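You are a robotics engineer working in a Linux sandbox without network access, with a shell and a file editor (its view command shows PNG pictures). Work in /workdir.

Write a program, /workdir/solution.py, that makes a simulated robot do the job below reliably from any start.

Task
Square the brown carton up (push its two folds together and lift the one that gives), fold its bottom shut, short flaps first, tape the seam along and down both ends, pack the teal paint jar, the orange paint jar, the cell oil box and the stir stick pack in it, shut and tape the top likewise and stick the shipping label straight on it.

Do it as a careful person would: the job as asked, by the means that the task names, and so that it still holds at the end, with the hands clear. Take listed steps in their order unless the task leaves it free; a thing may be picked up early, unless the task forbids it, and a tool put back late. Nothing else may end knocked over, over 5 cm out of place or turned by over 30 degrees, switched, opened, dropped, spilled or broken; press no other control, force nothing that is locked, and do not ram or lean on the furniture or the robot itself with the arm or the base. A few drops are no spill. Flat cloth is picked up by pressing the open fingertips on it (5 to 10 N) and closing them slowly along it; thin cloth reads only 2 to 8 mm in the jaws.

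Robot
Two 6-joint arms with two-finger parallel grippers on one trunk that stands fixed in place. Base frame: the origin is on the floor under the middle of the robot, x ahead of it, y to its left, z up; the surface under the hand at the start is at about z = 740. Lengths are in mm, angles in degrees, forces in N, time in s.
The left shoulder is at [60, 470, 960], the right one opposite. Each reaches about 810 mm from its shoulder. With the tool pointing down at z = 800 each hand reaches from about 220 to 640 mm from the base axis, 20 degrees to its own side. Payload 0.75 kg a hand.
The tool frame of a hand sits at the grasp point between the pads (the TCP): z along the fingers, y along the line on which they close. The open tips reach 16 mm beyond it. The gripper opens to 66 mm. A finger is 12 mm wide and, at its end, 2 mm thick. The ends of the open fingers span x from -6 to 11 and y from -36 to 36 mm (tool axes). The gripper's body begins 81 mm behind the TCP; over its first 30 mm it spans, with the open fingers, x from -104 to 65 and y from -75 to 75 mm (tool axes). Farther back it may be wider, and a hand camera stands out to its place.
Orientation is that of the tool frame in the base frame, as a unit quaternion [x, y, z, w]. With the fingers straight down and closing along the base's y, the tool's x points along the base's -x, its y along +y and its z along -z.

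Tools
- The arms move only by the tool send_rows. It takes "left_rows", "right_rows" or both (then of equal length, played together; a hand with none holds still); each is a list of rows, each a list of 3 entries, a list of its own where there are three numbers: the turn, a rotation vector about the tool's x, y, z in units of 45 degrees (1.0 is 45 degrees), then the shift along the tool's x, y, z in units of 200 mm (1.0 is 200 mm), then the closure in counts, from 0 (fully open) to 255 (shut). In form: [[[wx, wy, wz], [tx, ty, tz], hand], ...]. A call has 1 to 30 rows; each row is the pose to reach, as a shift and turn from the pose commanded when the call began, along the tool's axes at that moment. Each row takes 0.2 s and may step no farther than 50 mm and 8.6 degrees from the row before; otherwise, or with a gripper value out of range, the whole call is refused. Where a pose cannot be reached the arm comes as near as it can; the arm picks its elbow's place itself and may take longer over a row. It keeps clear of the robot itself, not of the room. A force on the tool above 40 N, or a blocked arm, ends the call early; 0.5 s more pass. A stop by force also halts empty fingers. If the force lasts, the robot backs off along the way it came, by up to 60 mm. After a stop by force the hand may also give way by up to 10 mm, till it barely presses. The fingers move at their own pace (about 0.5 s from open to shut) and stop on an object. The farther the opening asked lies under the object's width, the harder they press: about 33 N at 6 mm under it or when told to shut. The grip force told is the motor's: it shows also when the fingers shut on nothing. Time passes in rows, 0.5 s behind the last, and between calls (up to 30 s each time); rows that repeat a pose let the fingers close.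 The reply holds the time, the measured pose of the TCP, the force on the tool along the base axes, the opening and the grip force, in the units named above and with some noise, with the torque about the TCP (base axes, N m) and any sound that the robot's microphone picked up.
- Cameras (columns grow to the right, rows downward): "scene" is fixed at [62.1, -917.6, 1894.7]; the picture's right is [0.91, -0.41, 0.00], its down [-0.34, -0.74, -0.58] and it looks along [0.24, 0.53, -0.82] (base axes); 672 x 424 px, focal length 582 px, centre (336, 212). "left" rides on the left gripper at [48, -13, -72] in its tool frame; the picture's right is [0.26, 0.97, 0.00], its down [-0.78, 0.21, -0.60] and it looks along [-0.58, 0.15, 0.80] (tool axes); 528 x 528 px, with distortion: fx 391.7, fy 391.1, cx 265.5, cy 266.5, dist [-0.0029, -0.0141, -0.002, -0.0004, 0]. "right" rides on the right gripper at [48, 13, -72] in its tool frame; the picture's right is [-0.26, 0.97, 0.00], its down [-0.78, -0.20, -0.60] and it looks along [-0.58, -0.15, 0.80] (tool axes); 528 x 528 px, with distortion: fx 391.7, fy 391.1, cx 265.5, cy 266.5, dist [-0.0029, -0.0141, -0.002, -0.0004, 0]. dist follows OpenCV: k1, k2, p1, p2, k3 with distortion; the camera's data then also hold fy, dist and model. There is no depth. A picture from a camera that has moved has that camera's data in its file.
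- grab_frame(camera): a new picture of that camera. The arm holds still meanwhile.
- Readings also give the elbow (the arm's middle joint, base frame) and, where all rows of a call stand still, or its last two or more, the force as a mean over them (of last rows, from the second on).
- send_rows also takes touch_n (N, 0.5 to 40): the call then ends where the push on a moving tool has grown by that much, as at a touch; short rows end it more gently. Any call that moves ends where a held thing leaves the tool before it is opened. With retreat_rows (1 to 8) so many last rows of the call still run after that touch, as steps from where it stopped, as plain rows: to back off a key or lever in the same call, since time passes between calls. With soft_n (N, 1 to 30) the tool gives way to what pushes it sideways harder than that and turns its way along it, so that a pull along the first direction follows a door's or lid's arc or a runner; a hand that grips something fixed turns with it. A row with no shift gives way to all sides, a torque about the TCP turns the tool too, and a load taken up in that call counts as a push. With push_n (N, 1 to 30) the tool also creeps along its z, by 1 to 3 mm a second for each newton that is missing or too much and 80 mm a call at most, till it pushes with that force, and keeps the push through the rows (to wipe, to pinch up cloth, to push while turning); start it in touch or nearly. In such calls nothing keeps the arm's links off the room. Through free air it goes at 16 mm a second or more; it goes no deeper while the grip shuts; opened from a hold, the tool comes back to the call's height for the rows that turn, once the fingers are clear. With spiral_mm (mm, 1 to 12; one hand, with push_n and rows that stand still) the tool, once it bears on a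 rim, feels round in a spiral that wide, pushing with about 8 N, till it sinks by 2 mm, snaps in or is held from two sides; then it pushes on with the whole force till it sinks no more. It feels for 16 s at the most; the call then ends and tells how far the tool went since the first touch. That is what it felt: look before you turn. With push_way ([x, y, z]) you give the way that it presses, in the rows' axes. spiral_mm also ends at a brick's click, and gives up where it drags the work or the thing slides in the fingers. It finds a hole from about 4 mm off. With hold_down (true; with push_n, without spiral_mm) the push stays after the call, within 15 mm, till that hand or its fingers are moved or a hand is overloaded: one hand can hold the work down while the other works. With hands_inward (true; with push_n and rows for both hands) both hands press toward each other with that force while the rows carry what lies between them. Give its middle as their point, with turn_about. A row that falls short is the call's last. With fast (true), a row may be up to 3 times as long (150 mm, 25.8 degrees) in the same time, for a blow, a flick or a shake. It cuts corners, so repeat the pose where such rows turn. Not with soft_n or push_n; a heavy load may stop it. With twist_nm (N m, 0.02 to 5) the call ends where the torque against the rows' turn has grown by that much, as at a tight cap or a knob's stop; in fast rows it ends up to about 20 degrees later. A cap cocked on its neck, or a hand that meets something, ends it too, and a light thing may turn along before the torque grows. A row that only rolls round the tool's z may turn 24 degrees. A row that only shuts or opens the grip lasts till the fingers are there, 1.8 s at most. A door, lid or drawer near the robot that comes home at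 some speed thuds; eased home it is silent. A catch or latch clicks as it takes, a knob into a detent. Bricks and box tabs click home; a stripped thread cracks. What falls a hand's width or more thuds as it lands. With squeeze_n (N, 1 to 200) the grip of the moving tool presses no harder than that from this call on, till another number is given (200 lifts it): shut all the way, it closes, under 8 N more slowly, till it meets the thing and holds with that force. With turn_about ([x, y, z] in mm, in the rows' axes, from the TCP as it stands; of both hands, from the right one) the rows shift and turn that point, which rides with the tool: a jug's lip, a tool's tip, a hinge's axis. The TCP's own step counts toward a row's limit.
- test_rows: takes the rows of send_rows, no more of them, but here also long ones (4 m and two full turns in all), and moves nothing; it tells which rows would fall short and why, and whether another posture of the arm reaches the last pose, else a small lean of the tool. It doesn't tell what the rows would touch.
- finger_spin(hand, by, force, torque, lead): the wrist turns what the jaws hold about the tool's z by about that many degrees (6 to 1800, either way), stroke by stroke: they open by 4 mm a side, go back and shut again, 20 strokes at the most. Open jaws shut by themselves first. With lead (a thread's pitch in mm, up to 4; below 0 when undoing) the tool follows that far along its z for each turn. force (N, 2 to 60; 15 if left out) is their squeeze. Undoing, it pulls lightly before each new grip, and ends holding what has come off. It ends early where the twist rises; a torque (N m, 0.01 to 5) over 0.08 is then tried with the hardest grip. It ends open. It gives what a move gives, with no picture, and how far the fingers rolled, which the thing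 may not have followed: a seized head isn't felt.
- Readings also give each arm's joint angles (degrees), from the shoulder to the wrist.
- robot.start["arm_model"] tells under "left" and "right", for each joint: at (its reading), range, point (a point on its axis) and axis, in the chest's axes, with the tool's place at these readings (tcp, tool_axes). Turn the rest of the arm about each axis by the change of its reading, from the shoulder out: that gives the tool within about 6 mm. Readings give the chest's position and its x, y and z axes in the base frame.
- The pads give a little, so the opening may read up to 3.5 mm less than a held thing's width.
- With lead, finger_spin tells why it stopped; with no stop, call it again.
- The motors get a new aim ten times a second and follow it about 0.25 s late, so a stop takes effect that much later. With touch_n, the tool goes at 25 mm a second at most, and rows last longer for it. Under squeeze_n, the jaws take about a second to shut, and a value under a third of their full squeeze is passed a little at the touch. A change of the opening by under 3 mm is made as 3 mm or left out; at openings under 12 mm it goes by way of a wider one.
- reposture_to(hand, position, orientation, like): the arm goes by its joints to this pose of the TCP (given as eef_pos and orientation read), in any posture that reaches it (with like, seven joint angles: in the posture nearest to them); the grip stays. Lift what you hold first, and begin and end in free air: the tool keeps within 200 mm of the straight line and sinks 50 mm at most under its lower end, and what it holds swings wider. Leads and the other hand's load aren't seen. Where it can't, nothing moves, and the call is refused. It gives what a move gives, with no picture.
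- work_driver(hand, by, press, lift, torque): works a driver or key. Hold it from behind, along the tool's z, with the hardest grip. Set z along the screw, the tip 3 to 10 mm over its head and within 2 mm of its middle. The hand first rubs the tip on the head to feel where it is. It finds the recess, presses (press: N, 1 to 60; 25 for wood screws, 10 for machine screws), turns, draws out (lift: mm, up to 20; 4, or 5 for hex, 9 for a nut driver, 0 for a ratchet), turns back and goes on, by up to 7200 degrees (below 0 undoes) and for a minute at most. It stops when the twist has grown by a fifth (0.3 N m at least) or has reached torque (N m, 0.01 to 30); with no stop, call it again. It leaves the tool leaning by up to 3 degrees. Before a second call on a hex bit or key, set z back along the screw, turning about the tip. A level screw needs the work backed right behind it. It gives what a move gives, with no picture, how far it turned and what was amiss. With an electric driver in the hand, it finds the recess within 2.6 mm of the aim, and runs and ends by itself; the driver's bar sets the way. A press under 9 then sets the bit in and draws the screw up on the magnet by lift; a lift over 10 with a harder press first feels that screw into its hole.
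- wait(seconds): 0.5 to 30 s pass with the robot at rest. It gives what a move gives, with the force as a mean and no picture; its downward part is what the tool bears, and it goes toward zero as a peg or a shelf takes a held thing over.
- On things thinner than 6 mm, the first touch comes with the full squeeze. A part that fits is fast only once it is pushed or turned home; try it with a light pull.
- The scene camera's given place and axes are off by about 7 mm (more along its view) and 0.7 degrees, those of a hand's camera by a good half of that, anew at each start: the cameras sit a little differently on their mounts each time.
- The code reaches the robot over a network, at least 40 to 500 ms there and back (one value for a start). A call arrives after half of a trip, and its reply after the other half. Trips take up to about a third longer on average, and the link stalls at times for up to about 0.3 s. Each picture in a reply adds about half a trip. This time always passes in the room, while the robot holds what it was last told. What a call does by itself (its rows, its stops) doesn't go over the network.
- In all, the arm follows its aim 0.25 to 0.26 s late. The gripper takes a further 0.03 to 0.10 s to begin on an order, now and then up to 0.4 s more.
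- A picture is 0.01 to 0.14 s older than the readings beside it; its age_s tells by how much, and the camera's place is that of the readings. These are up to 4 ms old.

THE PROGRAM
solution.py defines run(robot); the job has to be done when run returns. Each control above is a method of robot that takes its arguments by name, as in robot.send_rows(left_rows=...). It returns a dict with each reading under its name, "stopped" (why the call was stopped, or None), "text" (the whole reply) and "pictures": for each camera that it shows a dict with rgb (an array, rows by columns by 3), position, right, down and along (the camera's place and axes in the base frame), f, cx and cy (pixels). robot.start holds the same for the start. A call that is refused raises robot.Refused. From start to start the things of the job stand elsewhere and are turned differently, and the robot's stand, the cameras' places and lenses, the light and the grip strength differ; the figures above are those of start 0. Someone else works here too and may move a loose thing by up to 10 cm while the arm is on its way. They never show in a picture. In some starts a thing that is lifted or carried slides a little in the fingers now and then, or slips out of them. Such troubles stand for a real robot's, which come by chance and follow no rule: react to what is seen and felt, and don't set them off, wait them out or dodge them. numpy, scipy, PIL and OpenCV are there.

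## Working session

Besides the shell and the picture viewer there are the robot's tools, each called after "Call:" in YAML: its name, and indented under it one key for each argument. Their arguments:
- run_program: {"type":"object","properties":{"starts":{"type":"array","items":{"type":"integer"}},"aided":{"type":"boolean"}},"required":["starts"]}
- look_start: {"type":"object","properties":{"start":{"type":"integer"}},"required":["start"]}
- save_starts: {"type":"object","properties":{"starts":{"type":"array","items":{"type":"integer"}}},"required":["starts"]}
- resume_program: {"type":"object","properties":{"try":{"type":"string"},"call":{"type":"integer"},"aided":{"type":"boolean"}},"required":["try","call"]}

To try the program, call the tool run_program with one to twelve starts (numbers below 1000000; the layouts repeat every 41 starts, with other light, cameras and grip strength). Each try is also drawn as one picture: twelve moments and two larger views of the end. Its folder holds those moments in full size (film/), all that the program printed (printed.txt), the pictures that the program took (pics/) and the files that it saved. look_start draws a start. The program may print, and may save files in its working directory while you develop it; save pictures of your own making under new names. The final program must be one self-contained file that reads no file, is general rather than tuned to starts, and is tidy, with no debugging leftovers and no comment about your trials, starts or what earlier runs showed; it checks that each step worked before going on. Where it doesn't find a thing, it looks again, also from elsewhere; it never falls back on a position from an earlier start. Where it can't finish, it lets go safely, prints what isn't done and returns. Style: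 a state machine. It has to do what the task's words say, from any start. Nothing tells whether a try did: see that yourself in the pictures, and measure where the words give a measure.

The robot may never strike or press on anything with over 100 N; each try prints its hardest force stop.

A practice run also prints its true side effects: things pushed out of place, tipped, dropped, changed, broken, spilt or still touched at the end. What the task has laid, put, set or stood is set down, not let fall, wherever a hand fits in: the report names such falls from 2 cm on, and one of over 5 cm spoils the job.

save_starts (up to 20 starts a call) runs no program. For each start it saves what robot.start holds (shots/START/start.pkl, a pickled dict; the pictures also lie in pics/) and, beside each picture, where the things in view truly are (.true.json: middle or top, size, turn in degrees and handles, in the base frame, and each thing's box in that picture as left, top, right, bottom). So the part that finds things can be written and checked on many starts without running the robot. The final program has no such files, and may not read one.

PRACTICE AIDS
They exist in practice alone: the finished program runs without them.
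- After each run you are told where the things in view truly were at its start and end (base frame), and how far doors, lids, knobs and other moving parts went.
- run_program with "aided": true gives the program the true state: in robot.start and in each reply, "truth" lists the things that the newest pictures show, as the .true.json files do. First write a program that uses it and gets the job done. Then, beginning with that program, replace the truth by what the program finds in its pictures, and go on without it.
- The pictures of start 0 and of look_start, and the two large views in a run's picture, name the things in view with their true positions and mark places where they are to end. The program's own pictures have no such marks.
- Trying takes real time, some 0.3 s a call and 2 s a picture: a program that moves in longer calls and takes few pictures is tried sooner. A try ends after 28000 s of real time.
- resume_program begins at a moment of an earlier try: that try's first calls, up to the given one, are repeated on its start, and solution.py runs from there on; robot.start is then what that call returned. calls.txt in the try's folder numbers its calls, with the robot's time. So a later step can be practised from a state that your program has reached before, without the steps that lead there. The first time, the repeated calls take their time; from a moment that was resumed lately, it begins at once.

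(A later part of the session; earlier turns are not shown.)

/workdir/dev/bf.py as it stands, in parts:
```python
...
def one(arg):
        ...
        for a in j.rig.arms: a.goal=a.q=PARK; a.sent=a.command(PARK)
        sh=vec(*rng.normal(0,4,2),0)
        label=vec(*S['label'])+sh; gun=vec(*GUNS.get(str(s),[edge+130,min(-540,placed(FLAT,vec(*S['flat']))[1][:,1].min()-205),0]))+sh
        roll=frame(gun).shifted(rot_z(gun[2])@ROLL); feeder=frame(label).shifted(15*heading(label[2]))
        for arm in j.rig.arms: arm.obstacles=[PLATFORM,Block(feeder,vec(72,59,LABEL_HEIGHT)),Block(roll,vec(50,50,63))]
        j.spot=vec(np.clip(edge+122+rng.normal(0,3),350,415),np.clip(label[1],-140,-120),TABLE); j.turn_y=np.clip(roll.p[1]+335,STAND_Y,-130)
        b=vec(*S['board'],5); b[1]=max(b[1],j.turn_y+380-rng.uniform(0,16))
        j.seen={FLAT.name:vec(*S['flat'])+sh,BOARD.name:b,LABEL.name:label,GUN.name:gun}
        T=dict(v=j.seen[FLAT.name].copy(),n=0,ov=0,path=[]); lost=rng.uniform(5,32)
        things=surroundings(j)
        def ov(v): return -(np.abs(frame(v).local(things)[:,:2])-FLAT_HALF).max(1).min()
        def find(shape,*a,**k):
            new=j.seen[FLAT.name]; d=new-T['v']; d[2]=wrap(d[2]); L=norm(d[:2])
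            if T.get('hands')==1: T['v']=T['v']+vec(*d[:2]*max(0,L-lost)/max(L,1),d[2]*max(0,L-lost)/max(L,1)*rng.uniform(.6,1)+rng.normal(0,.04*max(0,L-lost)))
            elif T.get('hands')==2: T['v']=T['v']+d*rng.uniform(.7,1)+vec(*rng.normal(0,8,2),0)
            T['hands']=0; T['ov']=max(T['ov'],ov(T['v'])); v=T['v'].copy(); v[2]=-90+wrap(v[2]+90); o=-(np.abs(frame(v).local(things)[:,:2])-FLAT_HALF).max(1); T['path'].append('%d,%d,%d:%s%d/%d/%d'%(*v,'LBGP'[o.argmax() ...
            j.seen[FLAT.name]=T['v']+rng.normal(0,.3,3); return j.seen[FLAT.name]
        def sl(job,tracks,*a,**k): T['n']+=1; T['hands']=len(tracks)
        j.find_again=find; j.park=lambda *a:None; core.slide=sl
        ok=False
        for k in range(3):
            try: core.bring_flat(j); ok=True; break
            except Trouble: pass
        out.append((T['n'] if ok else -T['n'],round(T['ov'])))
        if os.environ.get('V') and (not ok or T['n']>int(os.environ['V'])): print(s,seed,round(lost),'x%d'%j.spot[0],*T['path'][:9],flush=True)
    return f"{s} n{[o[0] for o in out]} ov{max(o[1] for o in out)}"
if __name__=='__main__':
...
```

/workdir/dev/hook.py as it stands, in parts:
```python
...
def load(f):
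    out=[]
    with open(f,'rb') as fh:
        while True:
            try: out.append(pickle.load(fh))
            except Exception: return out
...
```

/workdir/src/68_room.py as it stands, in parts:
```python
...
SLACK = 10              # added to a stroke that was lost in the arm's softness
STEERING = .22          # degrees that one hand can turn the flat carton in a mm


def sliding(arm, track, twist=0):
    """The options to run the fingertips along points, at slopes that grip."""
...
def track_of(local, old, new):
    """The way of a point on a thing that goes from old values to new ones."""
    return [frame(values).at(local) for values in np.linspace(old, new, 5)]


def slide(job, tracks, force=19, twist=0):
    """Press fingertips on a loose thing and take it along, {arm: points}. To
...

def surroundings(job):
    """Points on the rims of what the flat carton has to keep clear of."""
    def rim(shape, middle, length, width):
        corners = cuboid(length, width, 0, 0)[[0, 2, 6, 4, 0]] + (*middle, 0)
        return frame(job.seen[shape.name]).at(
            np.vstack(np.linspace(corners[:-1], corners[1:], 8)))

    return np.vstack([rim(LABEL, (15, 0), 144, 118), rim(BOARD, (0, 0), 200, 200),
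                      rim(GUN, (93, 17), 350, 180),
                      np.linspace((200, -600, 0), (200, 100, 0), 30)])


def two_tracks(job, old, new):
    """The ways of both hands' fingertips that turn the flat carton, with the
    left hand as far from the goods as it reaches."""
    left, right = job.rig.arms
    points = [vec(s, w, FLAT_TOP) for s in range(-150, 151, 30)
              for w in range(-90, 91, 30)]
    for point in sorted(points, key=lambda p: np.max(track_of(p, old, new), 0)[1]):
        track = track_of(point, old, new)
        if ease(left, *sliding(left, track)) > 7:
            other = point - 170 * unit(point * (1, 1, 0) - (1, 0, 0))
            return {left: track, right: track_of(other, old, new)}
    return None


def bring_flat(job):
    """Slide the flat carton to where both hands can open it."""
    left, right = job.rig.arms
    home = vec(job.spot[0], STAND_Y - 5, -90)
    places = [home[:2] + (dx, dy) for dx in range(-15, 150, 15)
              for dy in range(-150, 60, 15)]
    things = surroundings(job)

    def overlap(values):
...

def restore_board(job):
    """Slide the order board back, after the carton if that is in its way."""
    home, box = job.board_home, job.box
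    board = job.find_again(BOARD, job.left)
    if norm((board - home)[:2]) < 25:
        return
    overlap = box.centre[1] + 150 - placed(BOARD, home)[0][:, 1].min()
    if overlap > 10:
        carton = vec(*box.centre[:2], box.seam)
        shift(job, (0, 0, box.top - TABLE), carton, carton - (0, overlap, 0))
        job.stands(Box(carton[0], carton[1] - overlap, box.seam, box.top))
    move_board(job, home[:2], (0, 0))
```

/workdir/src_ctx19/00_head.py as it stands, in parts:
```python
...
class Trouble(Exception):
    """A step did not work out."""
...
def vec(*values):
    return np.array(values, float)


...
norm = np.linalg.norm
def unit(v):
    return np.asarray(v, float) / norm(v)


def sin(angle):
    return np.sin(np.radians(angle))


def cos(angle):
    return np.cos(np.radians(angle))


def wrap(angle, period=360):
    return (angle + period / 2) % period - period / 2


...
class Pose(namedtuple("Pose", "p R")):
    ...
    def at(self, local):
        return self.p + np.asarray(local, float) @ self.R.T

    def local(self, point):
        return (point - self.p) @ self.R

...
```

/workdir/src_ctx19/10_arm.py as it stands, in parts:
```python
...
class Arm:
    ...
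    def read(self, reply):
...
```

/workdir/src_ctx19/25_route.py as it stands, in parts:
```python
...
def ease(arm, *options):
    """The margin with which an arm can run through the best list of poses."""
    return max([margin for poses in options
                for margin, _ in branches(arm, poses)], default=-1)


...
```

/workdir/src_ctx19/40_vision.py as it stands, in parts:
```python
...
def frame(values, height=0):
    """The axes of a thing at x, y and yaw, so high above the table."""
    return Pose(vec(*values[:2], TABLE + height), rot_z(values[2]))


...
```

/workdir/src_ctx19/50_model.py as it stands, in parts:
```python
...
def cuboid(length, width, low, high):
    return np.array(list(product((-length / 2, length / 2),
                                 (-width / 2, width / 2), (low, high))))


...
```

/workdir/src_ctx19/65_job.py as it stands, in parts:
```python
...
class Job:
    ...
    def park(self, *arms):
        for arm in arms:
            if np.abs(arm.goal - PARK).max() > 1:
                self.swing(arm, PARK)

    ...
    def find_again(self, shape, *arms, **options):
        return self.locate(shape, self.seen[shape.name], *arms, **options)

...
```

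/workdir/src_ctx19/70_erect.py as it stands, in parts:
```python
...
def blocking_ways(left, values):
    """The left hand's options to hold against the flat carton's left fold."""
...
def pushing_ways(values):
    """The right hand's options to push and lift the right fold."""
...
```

```bash
cd /workdir; for s in 229 232 238 333; do sed -n '/== bring/,/== square/p' runs/154_start$s/log.txt | grep -E "loc|TROUB" | cut -c1-70; echo; done; sed -n '/== bring/,$p' runs/154_start362/log.txt | cut -c1-130 | grep -v "g66 W2$" | head -50;  sed -n '/== bring/,$p' runs/154_start362/log.txt | cut -c1-130 | head -14
```

```text
  loc #125 flat c q95 [420 -368 -53] d[2 0 1] 
  loc #138 flat c q93 [361 -244 -92] d[1 0 0] 
  loc #151 flat c q94 [334 -222 -89] d[-1 0 0] 

  loc #135 flat c q94 [374 -433 -77] d[0 -2 0] 
  loc #148 flat c q89 [352 -225 -76] d[1 -1 1] 
  loc #162 flat c q92 [361 -217 -92] d[1 0 0] 
  loc #175 flat c q86 [338 -224 -89] d[0 0 1] 

  loc #125 flat c q94 [507 -270 1] d[1 -1 0] 
  loc #138 flat c q92 [424 -193 -19] d[1 0 0] 
  loc #151 flat c q91 [428 -248 -62] d[1 -1 0] 
  loc #164 flat c q92 [349 -224 -85] d[0 0 1] 

  loc #125 flat c q94 [500 -382 -59] d[0 -1 0] 
  loc #138 flat c q92 [367 -235 -80] d[0 -1 1] 

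== bring carton @150
  loc #157 flat c q91 [398 -387 -100] d[2 -1 1] 
#163 r [334 -242 752] e[-2 -2 0] F[-4 -12 18] g65 W2
  loc #170 flat c q88 [343 -254 -115] d[2 0 1] 
#171 l [353 -160 855] e[-1 0 3] F[-6 12 1] g0 W2
#172 r [333 -330 852] e[-1 -1 0] F[2 1 4] g0 W2
#173 l [354 -161 767] e[0 0 3] F[-6 11 3] g0 r [334 -330 764] e[0 -1 0] F[2 2 4] g0 W2
#174 l [357 -162 767] e[3 -2 3] F[0 2 3] g0 W2
#175 l [355 -159 749] e[0 1 -3] F[-5 9 15] g0 r [330 -332 752] e[-3 -3 0] F[-2 0 26] g0 W2
#176 l [355 -159 749] e[1 1 -3] F[1 2 14] g0 r [330 -332 752] e[-3 -3 0] F[-3 -2 27] g0 W2
    STOPPED 177 stopped in row 5 (right hand): the force on the tool passed its limit at 47 N (the readings are from
#179 l [346 -152 754] e[-1 0 -1] F[4 -8 -3] g0 r [332 -332 752] e[0 0 0] F[0 -1 -2] g0 W2
! TROUBLE 179 bring carton: stopped in row 5 (right hand): the force on the tool passed its limit at 47 N (the readings are from a
#180 l [347 -152 754] e[0 0 -1] F[2 -4 -3] g12 W2
#181 r [333 -332 752] e[1 0 0] F[4 2 0] g12 W2
#182 r [331 -332 802] e[-1 0 0] F[0 0 -7] g12 W2
#183 r [331 -333 851] e[-1 -1 -1] F[0 -1 -6] g12 W2
#184 r [372 -472 1114] e[0 0 -3] F[0 0 -5] g12 W2
#185 l [333 -125 787] e[-1 0 -2] F[6 -13 -6] g12 W2
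#186 l [334 -124 839] e[0 1 0] F[1 -3 -5] g12 W2
#187 l [335 -124 888] e[0 1 -1] F[2 -4 -6] g12 W2
#188 l [374 469 1113] e[0 1 -2] F[7 0 4] g12 W2
== bring carton @188
  loc #193 flat c q89 [343 -255 -115] d[2 -1 1] 
#194 l [353 -162 855] e[-1 -1 3] F[-6 13 2] g0 W2
#195 r [332 -330 851] e[-2 0 -1] F[2 1 2] g0 W2
#196 l [353 -162 768] e[-1 0 4] F[-6 10 4] g0 r [333 -330 765] e[-1 -1 1] F[2 1 3] g0 W2
#197 l [354 -161 763] e[0 0 -1] F[-6 12 4] g0 W2
#198 l [354 -159 749] e[0 2 -3] F[-5 8 17] g0 r [331 -331 752] e[-4 -1 0] F[-1 0 22] g0 W2
#199 l [354 -160 749] e[0 2 -3] F[-5 12 17] g0 r [331 -332 752] e[-3 -2 0] F[-4 -3 22] g0 W2
    STOPPED 200 stopped in row 5 (right hand): the force on the tool passed its limit at 44 N (the readings are from
#202 l [347 -153 755] e[0 0 -1] F[6 -10 -3] g0 r [333 -332 751] e[0 0 0] F[2 2 -2] g0 W2
! TROUBLE 202 bring carton: stopped in row 5 (right hand): the force on the tool passed its limit at 44 N (the readings are from a
#203 l [348 -153 757] e[0 -1 1] F[5 -12 -2] g12 W2
#204 r [334 -333 751] e[1 -1 1] F[3 0 0] g12 W2
#205 r [333 -332 801] e[0 0 0] F[0 0 -6] g12 W2
#206 r [332 -332 850] e[-1 -1 -1] F[0 -1 -6] g12 W2
#207 r [372 -471 1115] e[0 2 -1] F[2 0 -2] g12 W2
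#208 l [333 -126 788] e[-2 -1 -1] F[6 -14 -6] g12 W2
#209 l [334 -125 838] e[-1 1 -2] F[0 0 -6] g12 W2
#210 l [334 -125 888] e[-2 1 -1] F[1 -2 -6] g12 W2
#211 l [373 467 1114] e[-1 0 -1] F[7 -1 5] g12 W2
== bring carton @211
  loc #216 flat c q89 [344 -256 -115] d[1 0 1] 
#217 l [352 -163 855] e[-2 -1 3] F[-6 14 2] g0 W2
#218 r [333 -330 852] e[-2 1 0] F[1 0 3] g0 W2
#219 l [354 -162 766] e[0 0 2] F[-6 12 4] g0 r [334 -331 765] e[-1 -1 1] F[2 2 4] g0 W2
#220 l [353 -159 749] e[-1 2 -3] F[-2 4 14] g0 r [331 -333 752] e[-4 -3 0] F[-3 -2 23] g0 W2
#221 l [353 -159 749] e[-1 2 -3] F[-3 10 16] g0 r [331 -334 752] e[-4 -3 0] F[-5 -5 23] g0 W2
    STOPPED 222 stopped in row 4 (right hand): the force on the tool passed its limit at 46 N (the readings are from
== bring carton @150
#153 l [255 -122 979] e[2 2 2] F[-4 13 -3] g66 W2
#155 r [194 -398 1064] e[1 0 -1] F[4 2 3] g66 W2
  loc #157 flat c q91 [398 -387 -100] d[2 -1 1] 
#158 l [374 467 1112] e[0 -1 -2] F[6 -1 4] g66 W2
#159 r [396 -386 851] e[-1 1 -1] F[-7 -2 0] g66 W2
#160 r [397 -388 765] e[0 -1 1] F[2 0 3] g66 W2
#161 r [394 -388 752] e[-4 -1 0] F[-6 -2 23] g66 W2
#162 r [394 -388 752] e[-4 -1 0] F[-3 -3 23] g66 W2
#163 r [334 -242 752] e[-2 -2 0] F[-4 -12 18] g65 W2
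#164 r [334 -242 752] e[-2 -2 0] F[-5 -5 18] g66 W2
#165 r [335 -240 852] e[-1 0 0] F[1 -1 -6] g66 W2
#166 l [210 -16 1026] e[1 1 1] F[-2 9 -4] g66 W2
#168 r [157 -340 1063] e[1 0 -1] F[3 4 3] g66 W2
```

```bash
cd /workdir; sed -n 1,143p src/00_head.py; sed -n 100,122p src/50_model.py; grep -h "label feeder" -A12 shots/34/pics/*scene*.true.json 2>/dev/null | tr -d ' \n' | cut -c1-400; python - <<'E'
import json,glob
for f in glob.glob('/workdir/shots/*/pics/*.true.json')[:400]:
    d=json.load(open(f)); d=d if isinstance(d,list) else d.get('things',[])
    t=[x for x in d if 'feeder' in x.get('name','')]; l=[x for x in d if 'shipping' in x.get('name','')]
    if t and l: print(f,t[0],l[0]); break
E
```

```text
"""Erect, fill, tape and label a carton with two soft arms.

Lengths are in mm, angles in degrees, forces in N, all in the base frame.
"""
from collections import Counter, namedtuple
from contextlib import suppress
from copy import copy
from functools import lru_cache, partial
from itertools import product

import cv2
import numpy as np
from scipy import sparse
from scipy.spatial.transform import Rotation

TABLE = 740.0


class Trouble(Exception):
    """A step did not work out."""


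def require(ok, otherwise):
    if not ok:
        raise Trouble(otherwise)


# ---------------------------------------------------------------- geometry

def vec(*values):
    return np.array(values, float)


UP = vec(0, 0, 1)
MIDDLE = vec(400, -200, TABLE)      # of the work on the table
norm = np.linalg.norm


def unit(v):
    return np.asarray(v, float) / norm(v)


def sin(angle):
    return np.sin(np.radians(angle))


def cos(angle):
    return np.cos(np.radians(angle))


def wrap(angle, period=360):
    return (angle + period / 2) % period - period / 2


def heading(angle):
    return vec(cos(angle), sin(angle), 0)


def azimuth(v):
    return np.degrees(np.arctan2(v[1], v[0]))


def rot_x(a):
    return np.array([[1, 0, 0], [0, cos(a), -sin(a)], [0, sin(a), cos(a)]])


def rot_y(a):
    return np.array([[cos(a), 0, sin(a)], [0, 1, 0], [-sin(a), 0, cos(a)]])


def rot_z(a):
    return np.array([[cos(a), -sin(a), 0], [sin(a), cos(a), 0], [0, 0, 1]])


def turn(rotation_vector):
    return Rotation.from_rotvec(rotation_vector, degrees=True).as_matrix()


def rotvec(matrix):
    return Rotation.from_matrix(matrix).as_rotvec(degrees=True)


def aim(az, dip, roll=0):
    """Tool axes for fingers that point toward az and dip below the level.

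    At roll 0 the jaws close level and the camera hangs below the fingers.
    """
    return rot_z(az) @ rot_y(dip - 90) @ np.diag([-1., 1, -1]) @ rot_z(roll)


class Pose(namedtuple("Pose", "p R")):
    """A place p and axes R."""

    def at(self, local):
        return self.p + np.asarray(local, float) @ self.R.T

    def local(self, point):
        return (point - self.p) @ self.R

    def shifted(self, shift):
        return Pose(self.p + shift, self.R)

    def raised(self, height):
        return self.shifted(UP * height)

    def backed(self, distance):
        return self.shifted(-distance * self.R[:, 2])

    def turned(self, rotation, pivot):
        return Pose(pivot + rotation @ (self.p - pivot), rotation @ self.R)

    def then(self, other):
        return Pose(self.at(other.p), self.R @ other.R)

    def inverse(self):
        return Pose(-self.p @ self.R, self.R.T)

    def apart(self, other):
        return norm(other.p - self.p), norm(rotvec(self.R.T @ other.R))

    def toward(self, other, share):
        return Pose(self.p + share * (other.p - self.p),
                    self.R @ turn(share * rotvec(self.R.T @ other.R)))


class Block(namedtuple("Block", "pose half")):
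    """A cuboid, by its middle and its half sizes."""

    def clearance(self, points):
        return (np.abs(self.pose.local(points)) - self.half).max(-1).min()


def displacement(errors, pivot=MIDDLE):
    """A shift by the first three errors after a turn by the next three."""
    return Pose(np.zeros(3), np.eye(3)).turned(
        turn(errors[3:6]), pivot).shifted(errors[:3])


def tips_at(point, axes):
    """The tool pose that has the middle of the fingertips at a point."""
    return Pose(point - 16 * axes[:, 2], axes)


                    flap(-90, SHORT / 2, LONG, far, 3),
                    flap(0, LONG / 2, SHORT - 4, left, 7),
                    flap(180, LONG / 2, SHORT - 4, right, 7))]

    return Shape("carton", BROWN, 180, parts)


ALL_UP, SHORTS_DOWN = (0, 0, 0, 0), (0, 0, 88, 88)
SPRUNG, ALL_DOWN = (45, 45, 88, 88), (88, 88, 90, 90)

FLAT_HALF = vec((LONG + SHORT) / 2, WALL / 2 + FLAP)
BOARD_TOP, FLAT_TOP, HANDLE_HEIGHT, LABEL_HEIGHT = 8, 12, 37, 75
FLAT = Shape("flat carton", BROWN, 180, lambda: lying_tube(2))
LYING = Shape("opened carton", BROWN, 360, lying_tube)
BOARD = Shape("order board", BROWN, 180,
              lambda longer: [cuboid(195 + longer, 195 - longer, 0, BOARD_TOP)])
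LABEL = Shape("label", WHITE, 180,
              lambda: [cuboid(114, 76, LABEL_HEIGHT - .5, LABEL_HEIGHT)])
STUCK = Shape("label on the carton", WHITE, 180,
              lambda: [cuboid(114, 76, 106, 106.5)])
GUN = Shape("tape gun", RED, 360, lambda: [cuboid(128, 18, 23, 51) + (3, 0, 0),
                                           drum(72, 62, 63) + (126, 27, 0)])

/workdir/shots/54/pics/000_scene.true.json {'name': 'label feeder', 'centre': [627.0, 93.0, 777.0], 'size': [120.0, 118.0, 75.0], 'yaw': -110.0, 'tilt': 0, 'foot_top_z': [740.0, 815.0], 'box': [141, 245, 232, 324]} {'name': 'shipping label', 'centre': [603.0, 102.0, 815.0], 'size': [76.0, 114.0, 0.0], 'yaw': -110.0, 'tilt': 0, 'foot_top_z': [814.0, 816.0], 'box': [159, 254, 226, 314]}
```

```bash
cd /workdir && python - <<'E'
p='src/00_head.py'; s=open(p).read()
s=s.replace("from scipy import sparse\n","from scipy import ndimage, sparse\n"); open(p,'w').write(s)
p='src/68_room.py'; s=open(p).read()
s=s.replace('''STEERING = .22          # degrees that one hand can turn the flat carton in a mm
''','''STEERING = .22          # degrees that one hand can turn the flat carton in a mm
GRID = vec(10, 10, 4)   # on which the flat carton's way is planned
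''')
a=s.index('def surroundings(job):'); b=s.index('def two_tracks')
s=s[:a]+'''def flat_room(job, values, front=200):
    """How far the flat carton stays from its neighbours and from a line across
    the robot's front, for an array of its values."""
    def rim(shape, middle, length, width):
        corners = cuboid(length, width, 0, 0)[[0, 2, 6, 4, 0]] + (*middle, 0)
        return frame(job.seen[shape.name]).at(
            np.vstack(np.linspace(corners[:-1], corners[1:], 14)))

    things = np.vstack([rim(LABEL, (15, 0), 144, 130), rim(BOARD, (0, 0), 200, 200),
                        rim(GUN, (93, 17), 350, 180),
                        np.linspace((front, -600, 0), (front, 100, 0), 60)])
    x, y, yaw = np.moveaxis(values, -1, 0)[..., None]
    dx, dy = things[:, 0] - x, things[:, 1] - y
    return np.maximum(np.abs(dx * cos(yaw) + dy * sin(yaw)) - FLAT_HALF[0],
                      np.abs(dy * cos(yaw) - dx * sin(yaw)) - FLAT_HALF[1]).min(-1)


def rate_places(job, flat, home):
    """Places for the flat carton, and for each of them how long and how narrow
    its way home is if it goes straight there first."""
    low = home - GRID * np.ceil(np.maximum(home - flat, 0) / GRID + (3, 6, 4))
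    high = np.maximum(home, flat) + 5 * GRID
    places = np.moveaxis(np.mgrid[tuple(map(slice, low, high, GRID))], 0, -1)
    toll = (np.maximum(0, 18 - flat_room(job, places, 165)) / 6) ** 2
    onward = (9 * norm((places - home) / GRID, axis=-1)
              + 3 * np.maximum(0, 8 - flat_room(job, places)))
    steps = norm(np.indices((3, 3, 3)) - 1, axis=0)
    for _ in range(sum(toll.shape)):
        onward = np.minimum(
            onward, toll + ndimage.grey_erosion(onward, structure=-steps))
    cells = np.rint((np.linspace(flat, places, 16) - low) / GRID).astype(int)
    there = norm((places - flat) / GRID, axis=-1) * (
        .5 + toll[tuple(np.moveaxis(cells, -1, 0))].mean(0))
    return places.reshape(-1, 3), (there + onward).ravel()


'''+s[b:]
a=s.index('def bring_flat(job):'); b=s.index('def restore_board')
s=s[:a]+'''def slide_flat(job, flat, home, slack):
    """One stroke toward home. Both hands turn the flat carton if they reach it,
    else one steers it. Returns its new values."""
    places, costs = rate_places(job, flat, home)
    length, angle = norm((places - flat)[:, :2], axis=1), np.abs(places - flat)[:, 2]

    def best(allowed):
        return places[np.where(allowed & (length < 120), costs, np.inf).argmin()]

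    new = best(angle < 45)
    tracks = abs(new[2] - flat[2]) > 5 and two_tracks(job, flat, new)
    if tracks:
        slide(job, tracks)
        return new
    new = best((length > 12) & (angle < STEERING * length))
    new = new + slack * unit(new - flat)
    job.park(job.left)
    slide(job, {job.right: track_of((0, 0, FLAT_TOP), flat, new)},
          twist=new[2] - flat[2])
    return new


def bring_flat(job):
    """Slide the flat carton to where both hands can open it."""
    left, right = job.rig.arms
    home = vec(job.spot[0], STAND_Y - 5, -90)
    before, stalls = np.zeros(3), 0
    for _ in range(10):
        flat = job.find_again(FLAT, left, right, distance=480)
        flat[2] = home[2] + wrap(flat[2] - home[2])
        off = flat - home
        before, stalls = flat, stalls + 1 if norm(flat - before) < 8 else 0
        if (abs(off[2]) < 18 and off[0] < 70 and flat_room(job, flat) > 2 - 2 * stalls
                and ease(left, *blocking_ways(left, flat)) > 10
                and ease(right, *pushing_ways(flat)) > 6):
            return
        job.seen[FLAT.name] = slide_flat(job, flat, home, min(stalls, 3) * SLACK)
    raise Trouble("the flat carton cannot be brought within reach")


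'''+s[b:]
open(p,'w').write(s)
p='dev/bf.py'; s=open(p).read()
a=s.index("        things=surroundings(j)"); b=s.index("        j.find_again=find")
s=s[:a]+'''        fd=frame(label).at(np.vstack(np.linspace(*[(cuboid(118,120,0,0)[k]+(26,0,0)) for k in([0,2,6,4],[2,6,4,0])],40)))
        def ov(v): return -(np.abs(frame(v).local(fd)[:,:2])-FLAT_HALF).max(1).min()
        T['ov']=-99; T['e']=99
        if os.environ.get('AT'): T['v']=vec(*eval(os.environ['AT']))
        if os.environ.get('RND'):
            while True:
                T['v']=j.seen[FLAT.name]+vec(*rng.uniform(-100,100,2),rng.uniform(-20,20))
                if flat_room(j,T['v'],210)>0 and T['v'][0]<540: break
        def find(shape,*a,**k):
            new=j.seen[FLAT.name]; old=T['v']; d=new-T['v']; d[2]=wrap(d[2]); L=norm(d[:2])
            if T.get('hands')==1: T['v']=T['v']+vec(*d[:2]*max(0,L-lost)/max(L,1),d[2]*max(0,L-lost)/max(L,1)*rng.uniform(.4,1)+rng.normal(0,.04*max(0,L-lost)))
            elif T.get('hands')==2: T['v']=T['v']+d*rng.uniform(.7,1)+vec(*rng.normal(0,8,2),0)
            h=T.get('hands',0); T['hands']=0; T['ov']=max(T['ov'],*map(ov,np.linspace(old,T['v'],30))); v=T['v'].copy(); v[2]=-90+wrap(v[2]+90); T['path'].append('>'*h+'%d,%d,%d:%d'%(*v,flat_room(j,v)))
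            j.seen[FLAT.name]=T['v']+rng.normal(0,.3,3); return j.seen[FLAT.name]
        def sl(job,tracks,*a,twist=0):
            T['n']+=1; T['hands']=len(tracks); T['e']=min(T['e'],ease(j.right,*sliding(j.right,tracks[j.right],twist)[:2 if twist else 4]))
'''+s[b:]
s=s.replace("round(T['ov'])))","round(T['ov']),round(T['e'])))").replace('ov{max(o[1] for o in out)}"','ov{max(o[1] for o in out)} e{min(o[2] for o in out)}".replace(", ",",")').replace("lost=rng.uniform(5,32)","lost=rng.uniform(3,22)")
open(p,'w').write(s)
E
cd dev; time timeout 570 python bf.py 6 | tr '\n' ';'; AT=343,-254,-115 V=0 python bf.py 4 34; V=0 python bf.py 3 34 24 27
```

```text
0 n[1,1,1,2,1,2] ov-27 e34;1 n[0,0,0,0,0,0] ov-70 e99;2 n[1,1,1,2,1,1] ov-32 e38;3 n[1,1,1,1,1,1] ov-48 e34;4 n[3,2,1,1,1,1] ov-75 e36;5 n[2,2,2,2,2,2] ov-36 e33;6 n[1,1,1,1,1,1] ov-73 e35;7 n[0,0,0,0,0,0] ov-37 e99;8 n[0,0,0,0,0,0] ov-65 e99;9 n[1,1,2,2,1,3] ov-38 e35;10 n[1,1,1,1,1,1] ov-48 e32;11 n[0,0,0,0,0,0] ov-27 e99;12 n[0,0,0,2,0,0] ov-45 e35;13 n[1,1,1,2,1,2] ov-74 e32;14 n[0,0,0,0,0,0] ov-44 e99;15 n[0,0,0,0,0,0] ov-62 e99;16 n[1,1,1,1,1,1] ov-22 e27;17 n[2,2,2,1,2,2] ov-26 e32;18 n[1,1,1,1,1,1] ov-58 e34;19 n[1,1,1,3,1,1] ov-50 e36;20 n[2,2,1,2,2,2] ov-31 e37;21 n[1,1,1,1,1,1] ov-8 e37;22 n[1,2,3,2,2,2] ov-37 e33;23 n[1,1,1,2,1,2] ov-24 e37;24 n[3,3,2,3,4,5] ov-37 e32;25 n[2,1,2,1,2,1] ov-23 e33;26 n[2,1,2,2,1,1] ov-26 e33;27 n[2,2,2,2,3,3] ov-39 e32;28 n[0,0,0,0,0,0] ov-82 e99;29 n[0,0,0,0,0,0] ov-42 e99;30 n[4,3,4,3,5,3] ov-54 e25;31 n[3,2,2,2,2,2] ov-23 e32;32 n[1,1,1,1,1,1] ov-48 e28;33 n[3,3,3,4,3,4] ov-1 e30;34 n[4,2,4,3,4,2] ov-17 e31;35 n[8,1,2,2,8,2] ov-15 e37;36 n[1,1,1,1,1,2] ov-63 e21;37 n[1,1,1,2,1,1] ov-19 e38;38 n[1,1,1,1,1,1] ov-27 e37;39 n[1,1,1,2,1,1] ov-44 e38;40 n[1,1,1,1,1,1] ov-30 e39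;34 0 18 x352 343,-254,-115:-31 >>315,-251,-96:-26 >>344,-231,-90:16
34 1 9 x351 343,-254,-115:-31 >>335,-254,-103:-22 >>337,-246,-96:-4 >>348,-216,-90:19
34 2 14 x350 343,-254,-115:-31 >>336,-239,-98:-12 >>346,-223,-91:16
34 3 5 x352 343,-254,-115:-31 >>368,-243,-99:-10 >>341,-231,-94:2
34 n[2,3,2,2] ov11 e28
34 0 18 x352 398,-392,-101:33 >353,-329,-98:4 >350,-330,-98:1 >334,-263,-87:0 >345,-241,-87:11
24 0 18 x358 421,-370,-54:13 >360,-289,-73:-7 >>335,-256,-82:-10 >>337,-219,-88:7
34 1 9 x351 399,-388,-101:33 >347,-331,-92:10 >333,-253,-89:5
24 1 9 x357 422,-366,-54:11 >353,-281,-68:-21 >>353,-261,-77:-4 >>349,-235,-87:14
34 2 14 x350 399,-394,-101:33 >359,-346,-97:10 >339,-325,-95:0 >339,-249,-95:0 >344,-238,-93:8
34 n[4,2,4] ov-17 e31
24 2 14 x355 421,-371,-54:13 >355,-295,-68:-19 >>350,-241,-87:12
24 n[3,3,2] ov-37 e32
27 0 18 x355 375,-431,-77:11 >350,-332,-87:17 >346,-253,-91:14
27 1 9 x354 376,-427,-77:13 >347,-323,-84:5 >>341,-235,-89:14
27 2 14 x352 375,-433,-77:11 >346,-338,-85:8 >343,-249,-87:8
27 n[2,2,2] ov-39 e32
real	0m47.541s
user	1m31.610s
sys	0m1.575s
```

```bash
cd /workdir/dev; V=2 python bf.py 6 35 30 33 4 | cut -c1-220; RND=1 timeout 500 python bf.py 4 | tr '\n' ';'
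```

```text
35 0 18 x370 365,-255,-96:20 >366,-252,-95:21 >368,-243,-95:23 >368,-243,-95:23 >372,-243,-95:22 >381,-234,-97:15 >381,-234,-97:15 >376,-238,-97:20 >359,-234,-97:10
30 0 18 x415 535,-273,-103:-6 >535,-273,-103:-6 >535,-263,-104:4 >479,-216,-101:35 >>429,-223,-91:19
30 1 9 x415 536,-269,-103:-6 >540,-262,-103:2 >501,-221,-106:34 >>441,-216,-93:24
35 4 15 x373 362,-255,-96:17 >363,-255,-95:18 >370,-248,-95:25 >370,-248,-95:25 >372,-239,-94:15 >372,-239,-94:15 >379,-242,-94:17 >378,-243,-94:17 >368,-244,-94:20
35 n[8,1,2,2,8,2] ov-15 e37
30 2 14 x415 536,-275,-103:-6 >535,-269,-103:0 >535,-259,-104:11 >457,-212,-106:36 >>409,-217,-91:26
30 3 5 x415 543,-283,-103:-6 >544,-269,-103:7 >479,-227,-111:29 >>419,-225,-91:27
33 0 18 x351 511,-270,1:27 >428,-232,-17:16 >>392,-233,-49:-11 >>357,-215,-82:11
30 4 15 x415 532,-273,-103:-6 >533,-269,-103:-1 >534,-259,-105:11 >447,-212,-105:33 >>435,-236,-94:8 >434,-235,-94:8
30 5 4 x415 532,-278,-103:-6 >534,-268,-103:3 >477,-217,-112:34 >>417,-229,-92:17
30 n[4,3,4,3,5,3] ov-54 e25
33 1 9 x350 512,-266,1:27 >419,-228,-13:13 >>398,-220,-55:-3 >>361,-226,-82:12
4 0 18 x403 404,-277,-97:-1 >404,-273,-97:2 >404,-253,-98:18 >>412,-232,-91:35
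33 2 14 x350 511,-272,1:27 >423,-231,-12:16 >>405,-226,-49:-2 >>370,-223,-80:15
33 3 5 x351 519,-280,1:27 >425,-227,-3:-2 >>413,-245,-16:5 >>411,-217,-49:1 >>374,-226,-84:28
33 4 15 x354 508,-270,1:27 >418,-230,-16:8 >>393,-207,-55:-5 >>354,-228,-85:16
33 5 4 x350 508,-275,1:27 >413,-226,-1:-2 >418,-241,-4:17 >>406,-232,-45:-2 >>362,-238,-85:22
33 n[3,3,3,4,3,4] ov-1 e30
4 n[3,2,1,1,1,1] ov-75 e36
0 n[1,0,1,1] ov-23 e33;1 n[1,0,1,1] ov-28 e31;2 n[1,0,2,1] ov-23 e31;3 n[2,0,0,1] ov-51 e32;4 n[1,0,0,1] ov-75 e32;5 n[1,2,2,2] ov-24 e33;6 n[1,0,1,0] ov-43 e25;7 n[1,0,1,0] ov-33 e32;8 n[1,0,1,1] ov-26 e31;9 n[2,1,2,1] ov-29 e28;10 n[1,0,0,1] ov-29 e32;11 n[1,0,2,1] ov-39 e37;12 n[2,1,2,1] ov-27 e34;13 n[2,1,1,2] ov-80 e28;14 n[2,1,2,1] ov-5 e31;15 n[1,0,0,1] ov-20 e28;16 n[0,1,2,1] ov-33 e28;17 n[2,3,1,1] ov-25 e32;18 n[2,1,2,1] ov-71 e27;19 n[2,1,1,1] ov-33 e29;20 n[2,1,1,2] ov-17 e33;21 n[0,1,1,0] ov-25 e37;22 n[2,1,1,2] ov-29 e30;23 n[1,1,2,1] ov-14 e30;24 n[3,2,2,2] ov-16 e31;25 n[2,1,1,2] ov-21 e31;26 n[1,2,2,2] ov-30 e32;27 n[2,3,3,2] ov-16 e31;28 n[0,0,0,1] ov-25 e32;29 n[1,1,1,0] ov-8 e20;30 n[1,1,1,1] ov-53 e25;31 n[2,1,2,2] ov-23 e34;32 n[2,0,1,1] ov-12 e16;33 n[3,5,4,3] ov-20 e31;34 n[3,4,1,2] ov-19 e31;35 n[1,1,9,1] ov-17 e35;36 n[2,3,4,1] ov-32 e5;37 n[2,1,2,1] ov-14 e31;38 n[0,0,0,1] ov-27 e37;39 n[1,0,2,1] ov-48 e32;40 n[1,1,1,0] ov-36 e30;
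```

```bash
cd /workdir && python - <<'E'
p='src/68_room.py'; s=open(p).read()
s=s.replace("np.linspace(flat, places, 16) - low) / GRID).astype(int)","np.linspace(flat, places, 13)[1:] - low) / GRID).astype(int)")
s=s.replace("        .5 + toll[tuple","        .1 + toll[tuple")
s=s.replace("before, stalls = flat, stalls + 1 if norm(flat - before) < 8 else 0","before, stalls = flat, stalls + (norm(flat - before) < 8)")
open(p,'w').write(s)
E
cd dev; V=2 python bf.py 8 35 30 4 | cut -c1-220; python - <<'E'
import json; print(json.load(open('/workdir/dev/sites.json'))[35])
E
timeout 500 python bf.py 6 | tr '\n' ';'
```

```text
35 0 18 x370 365,-255,-96:20 >366,-252,-95:21 >368,-243,-95:23 >372,-243,-95:22 >359,-234,-96:13
35 4 15 x373 362,-255,-96:17 >367,-247,-95:24 >367,-247,-95:24 >371,-238,-95:16 >379,-242,-94:18 >368,-244,-95:22 >379,-244,-94:18 >368,-245,-94:20
35 n[4,1,2,2,7,2,2,1] ov-15 e38
30 n[2,2,2,2,2,2,2,2] ov-39 e24
4 n[1,1,1,1,1,1,1,1] ov-62 e33
{'s': 35, 'e': 235.0, 'l': 354.0, 'flat': [365.41658959881414, -255.2406587680311, -96.0], 'board': [353.153164700982, 187.31026212107076, -100.0], 'label': [534.0, 11.0, -12.0]}
0 n[1,1,1,2,1,2] ov-27 e34;1 n[0,0,0,0,0,0] ov-70 e99;2 n[1,1,1,2,1,1] ov-32 e38;3 n[1,1,1,1,1,1] ov-48 e34;4 n[1,1,1,1,1,1] ov-62 e33;5 n[2,2,2,2,2,2] ov-36 e33;6 n[1,1,1,1,1,1] ov-73 e35;7 n[0,0,0,0,0,0] ov-37 e99;8 n[0,0,0,0,0,0] ov-65 e99;9 n[1,1,2,2,1,2] ov-34 e35;10 n[1,1,1,1,1,1] ov-48 e32;11 n[0,0,0,0,0,0] ov-27 e99;12 n[0,0,0,2,0,0] ov-45 e35;13 n[1,1,1,1,1,1] ov-72 e35;14 n[0,0,0,0,0,0] ov-44 e99;15 n[0,0,0,0,0,0] ov-62 e99;16 n[1,1,1,1,1,1] ov-22 e27;17 n[2,2,2,2,2,2] ov-28 e33;18 n[1,1,1,1,1,1] ov-58 e34;19 n[1,1,1,2,1,1] ov-50 e36;20 n[2,1,1,1,1,1] ov-34 e37;21 n[1,1,1,1,1,1] ov-8 e37;22 n[1,1,1,2,1,2] ov-37 e35;23 n[1,1,1,2,1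,2] ov-23 e37;24 n[4,2,2,3,6,5] ov-38 e32;25 n[2,1,2,1,1,2] ov-17 e35;26 n[4,1,2,2,1,1] ov-21 e33;27 n[2,2,2,2,2,2] ov-38 e32;28 n[0,0,0,0,0,0] ov-82 e99;29 n[0,0,0,0,0,0] ov-42 e99;30 n[2,2,2,2,2,2] ov-39 e24;31 n[3,2,2,2,2,2] ov-23 e32;32 n[1,1,1,1,1,1] ov-48 e28;33 n[3,3,3,3,3,4] ov-2 e30;34 n[3,1,2,2,2,2] ov-19 e31;35 n[4,1,2,2,7,2] ov-15 e38;36 n[1,1,1,1,1,2] ov-63 e21;37 n[1,1,1,2,1,2] ov-23 e38;38 n[1,1,1,1,1,1] ov-27 e37;39 n[1,1,1,2,1,1] ov-44 e38;40 n[1,1,1,1,1,1] ov-30 e39;
```

```bash
cd /workdir/dev; sed -i "s/'%d,%d,%d:%d'%(\*v,flat_room(j,v))/'%d,%d,%d:%d\/%d\/%d'%(*v,flat_room(j,v),ease(j.left,*blocking_ways(j.left,v)),ease(j.right,*pushing_ways(v)))+('(%d,%d,%d)'%tuple(new))/" bf.py; V=2 python bf.py 6 35 26 24 | cut -c1-330
```

```text
35 0 18 x370 365,-255,-96:20/6/33(365,-255,-96) >366,-252,-95:21/6/33(370,-235,-94) >368,-243,-95:23/6/33(373,-225,-92) >372,-243,-95:22/5/33(390,-246,-92) >359,-234,-96:13/12/31(344,-223,-101)
26 0 18 x361 355,-327,-96:12/-1/34(355,-327,-96) >344,-243,-96:0/17/28(341,-225,-90) >344,-243,-96:0/17/28(331,-245,-98) >329,-237,-95:-9/20/24(312,-231,-92) >>347,-225,-90:11/22/34(341,-225,-90)
35 4 15 x373 362,-255,-96:17/6/33(362,-255,-96) >367,-247,-95:24/7/34(373,-235,-94) >367,-247,-95:24/7/34(373,-235,-94) >371,-238,-95:16/5/33(378,-225,-93) >379,-242,-94:18/1/35(393,-249,-93) >368,-244,-95:22/7/33(354,-246,-93) >379,-244,-94:18/1/35(393,-245,-93) >368,-245,-94:20/11/34(354,-245,-93)
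35 n[4,1,2,2,7,2] ov-15 e38
24 0 18 x358 421,-370,-54:13/-1/20(421,-370,-54) >360,-289,-73:-7/10/40(348,-275,-78) >>335,-249,-85:-3/21/36(338,-225,-90) >336,-243,-86:0/21/35(338,-225,-90) >343,-231,-87:11/22/35(354,-216,-91)
26 n[4,1,2,2,1,1] ov-21 e33
24 3 5 x358 429,-379,-54:16/-1/18(429,-379,-54) >351,-298,-58:-34/-1/35(348,-295,-78) >>366,-298,-65:-17/-1/36(378,-295,-66) >>352,-228,-84:10/22/38(348,-225,-90)
24 4 15 x361 418,-370,-54:11/-1/20(418,-370,-54) >360,-286,-72:-10/8/39(351,-275,-78) >>321,-210,-85:-16/21/33(331,-225,-86) >330,-216,-85:-8/23/35(341,-225,-86) >330,-216,-85:-8/23/35(341,-225,-86) >338,-222,-85:0/24/36(350,-230,-86) >340,-230,-85:2/22/37(344,-244,-86)
24 5 4 x356 417,-374,-54:8/-1/20(417,-374,-54) >348,-288,-56:-38/-1/35(346,-285,-78) >>367,-298,-65:-14/-1/37(366,-285,-66) >>332,-241,-83:-12/20/37(326,-225,-90) >>322,-227,-89:-3/24/30(336,-225,-90) >342,-225,-89:15/22/33(346,-225,-90)
24 n[4,2,2,3,6,5] ov-38 e32
```

```bash
cd /workdir && python - <<'E'
p='src/68_room.py'; s=open(p).read()
s=s.replace('''    onward = (9 * norm((places - home) / GRID, axis=-1)
              + 3 * np.maximum(0, 8 - flat_room(job, places)))
''','''    onward = 9 * norm((places - home) / GRID, axis=-1)
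''')
a=s.index('def bring_flat(job):'); b=s.index('def restore_board')
s=s[:a]+'''def bring_flat(job):
    """Slide the flat carton to where both hands can open it."""
    left, right = job.rig.arms

    def leeway(flat):
        return min(flat_room(job, flat) - 2, ease(right, *pushing_ways(flat)) - 6,
                   ease(left, *blocking_ways(left, flat)) - 10, 10)

    home = max((vec(job.spot[0] + dx, STAND_Y + dy, -90)
                for dy in (-5, -20, 10) for dx in (0, -10, -20, -30)), key=leeway)
    before, stalls = np.zeros(3), 0
    for _ in range(10):
        flat = job.find_again(FLAT, left, right, distance=480)
        flat[2] = home[2] + wrap(flat[2] - home[2])
        off = flat - home
        before, stalls = flat, min(stalls + (norm(flat - before) < 8), 3)
        if abs(off[2]) < 18 and off[0] < 70 and leeway(flat) > -1.5 * stalls:
            return
        job.seen[FLAT.name] = slide_flat(job, flat, home, stalls * SLACK)
    raise Trouble("the flat carton cannot be brought within reach")


'''+s[b:]
open(p,'w').write(s)
E
cd dev; V=3 timeout 500 python bf.py 6 | cut -c1-330 | tr '\n' ';'; echo;  RND=1 timeout 500 python bf.py 4 | tr '\n' ';'
```

```text
0 n[1,1,1,2,1,2] ov-29 e34;1 n[0,0,0,0,0,0] ov-70 e99;2 n[1,1,1,2,1,1] ov-32 e38;3 n[1,1,1,1,1,1] ov-36 e35;4 n[1,1,1,1,1,1] ov-81 e37;5 n[2,2,2,2,2,2] ov-36 e33;6 n[1,1,1,1,1,1] ov-73 e35;7 n[0,0,0,0,0,0] ov-37 e99;8 n[0,0,0,0,0,0] ov-65 e99;9 n[1,1,2,2,1,2] ov-34 e35;10 n[1,1,1,1,1,1] ov-48 e31;11 n[0,0,0,0,0,0] ov-27 e99;12 n[0,0,0,2,0,0] ov-45 e35;13 n[1,1,2,1,2,2] ov-71 e35;14 n[0,0,0,0,0,0] ov-44 e99;15 n[0,0,0,0,0,0] ov-62 e99;16 n[1,1,1,1,1,1] ov-22 e27;17 n[2,2,2,2,2,2] ov-28 e33;18 n[1,1,1,1,1,1] ov-65 e34;19 n[1,1,1,2,1,1] ov-50 e36;20 n[2,1,1,1,1,1] ov-37 e37;21 n[1,1,1,1,1,1] ov-8 e37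;22 n[1,1,1,2,1,2] ov-45 e35;23 n[1,1,1,2,1,2] ov-23 e38;24 0 18 x358 421,-370,-54:13/-1/20(421,-370,-54) >360,-289,-73:-7/10/40(348,-275,-78) >>335,-249,-85:-3/21/36(338,-225,-90) >336,-243,-86:0/21/35(338,-225,-90) >343,-231,-87:11/22/35(354,-216,-91);26 0 18 x361 355,-327,-96:12/-1/34(355,-327,-96) >344,-243,-96:0/17/28(341,-225,-90) >>318,-243,-91:-12/21/27(321,-235,-90) >327,-236,-91:-2/22/29(341,-225,-90) >327,-236,-91:-2/22/29(341,-225,-90) >335,-230,-91:5/22/31(349,-218,-89);24 5 4 x356 417,-374,-54:8/-1/20(417,-374,-54) >348,-288,-56:-38/-1/35(346,-285,-78) >>367,-298,-65:-14/-1/37(366,-285,-66) >>332,-241,-83:-12/20/37(326,-225,-90) >>322,-227,-89:-3/24/30(336,-225,-90) >342,-225,-89:15/22/33(346,-225,-90);24 n[4,2,2,3,3,5] ov-37 e32;25 n[2,1,2,1,1,2] ov-17 e35;26 n[5,1,2,2,1,1] ov-21 e31;27 n[2,2,2,2,2,2] ov-36 e32;28 n[1,0,1,1,1,1] ov-73 e28;29 n[0,0,0,0,0,0] ov-42 e99;30 n[2,2,2,2,2,2] ov-30 e25;31 n[3,2,2,2,2,2] ov-23 e32;32 n[1,1,1,1,1,1] ov-48 e29;33 5 4 x350 508,-275,1:27/-1/-1(508,-275,1) >413,-226,-1:-2/-1/-1(410,-225,-22) >410,-280,-12:7/-1/-1(410,-285,-14) >>406,-236,-49:0/-1/26(410,-225,-54) >>362,-239,-86:23/20/39(350,-225,-90);33 n[3,3,3,3,3,4] ov-2 e30;34 n[3,1,2,2,2,2] ov-19 e31;35 n[1,1,1,1,1,1] ov-16 e34;36 n[1,1,1,1,1,2] ov-63 e21;37 n[1,1,1,2,1,2] ov-24 e38;38 n[1,1,1,1,1,1] ov-37 e38;39 n[1,1,1,2,1,1] ov-44 e38;40 n[1,1,1,1,1,1] ov-30 e39;
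0 n[1,0,1,1] ov-24 e33;1 n[1,0,1,1] ov-28 e31;2 n[1,0,2,1] ov-20 e31;3 n[1,0,0,1] ov-60 e31;4 n[1,0,0,1] ov-75 e30;5 n[1,2,2,2] ov-24 e33;6 n[1,0,1,0] ov-43 e25;7 n[1,0,1,0] ov-33 e32;8 n[1,0,1,1] ov-26 e31;9 n[2,1,2,1] ov-30 e28;10 n[1,0,0,1] ov-29 e33;11 n[1,0,2,1] ov-39 e36;12 n[2,1,3,1] ov-24 e35;13 n[2,1,1,2] ov-79 e28;14 n[1,1,2,1] ov-5 e27;15 n[1,0,0,1] ov-20 e26;16 n[0,1,2,1] ov-33 e28;17 n[2,2,1,1] ov-25 e32;18 n[2,1,2,1] ov-71 e27;19 n[2,1,1,1] ov-33 e29;20 n[2,1,1,1] ov-17 e33;21 n[0,1,1,0] ov-25 e37;22 n[2,1,1,1] ov-29 e30;23 n[1,1,3,1] ov-14 e31;24 n[3,2,2,2] ov-16 e31;25 n[2,1,1,2] ov-22 e31;26 n[1,2,5,2] ov-25 e32;27 n[3,2,3,2] ov-16 e30;28 n[1,0,0,1] ov-25 e12;29 n[1,1,1,0] ov-8 e19;30 n[1,1,1,1] ov-48 e25;31 n[2,1,2,2] ov-25 e34;32 n[2,0,1,1] ov-12 e16;33 n[3,5,4,3] ov-17 e30;34 n[3,3,2,2] ov-19 e31;35 n[1,1,2,1] ov-19 e34;36 n[2,4,3,1] ov-30 e7;37 n[1,1,2,1] ov-14 e30;38 n[0,0,0,1] ov-34 e37;39 n[1,0,2,1] ov-48 e32;40 n[1,1,1,0] ov-36 e28;
```

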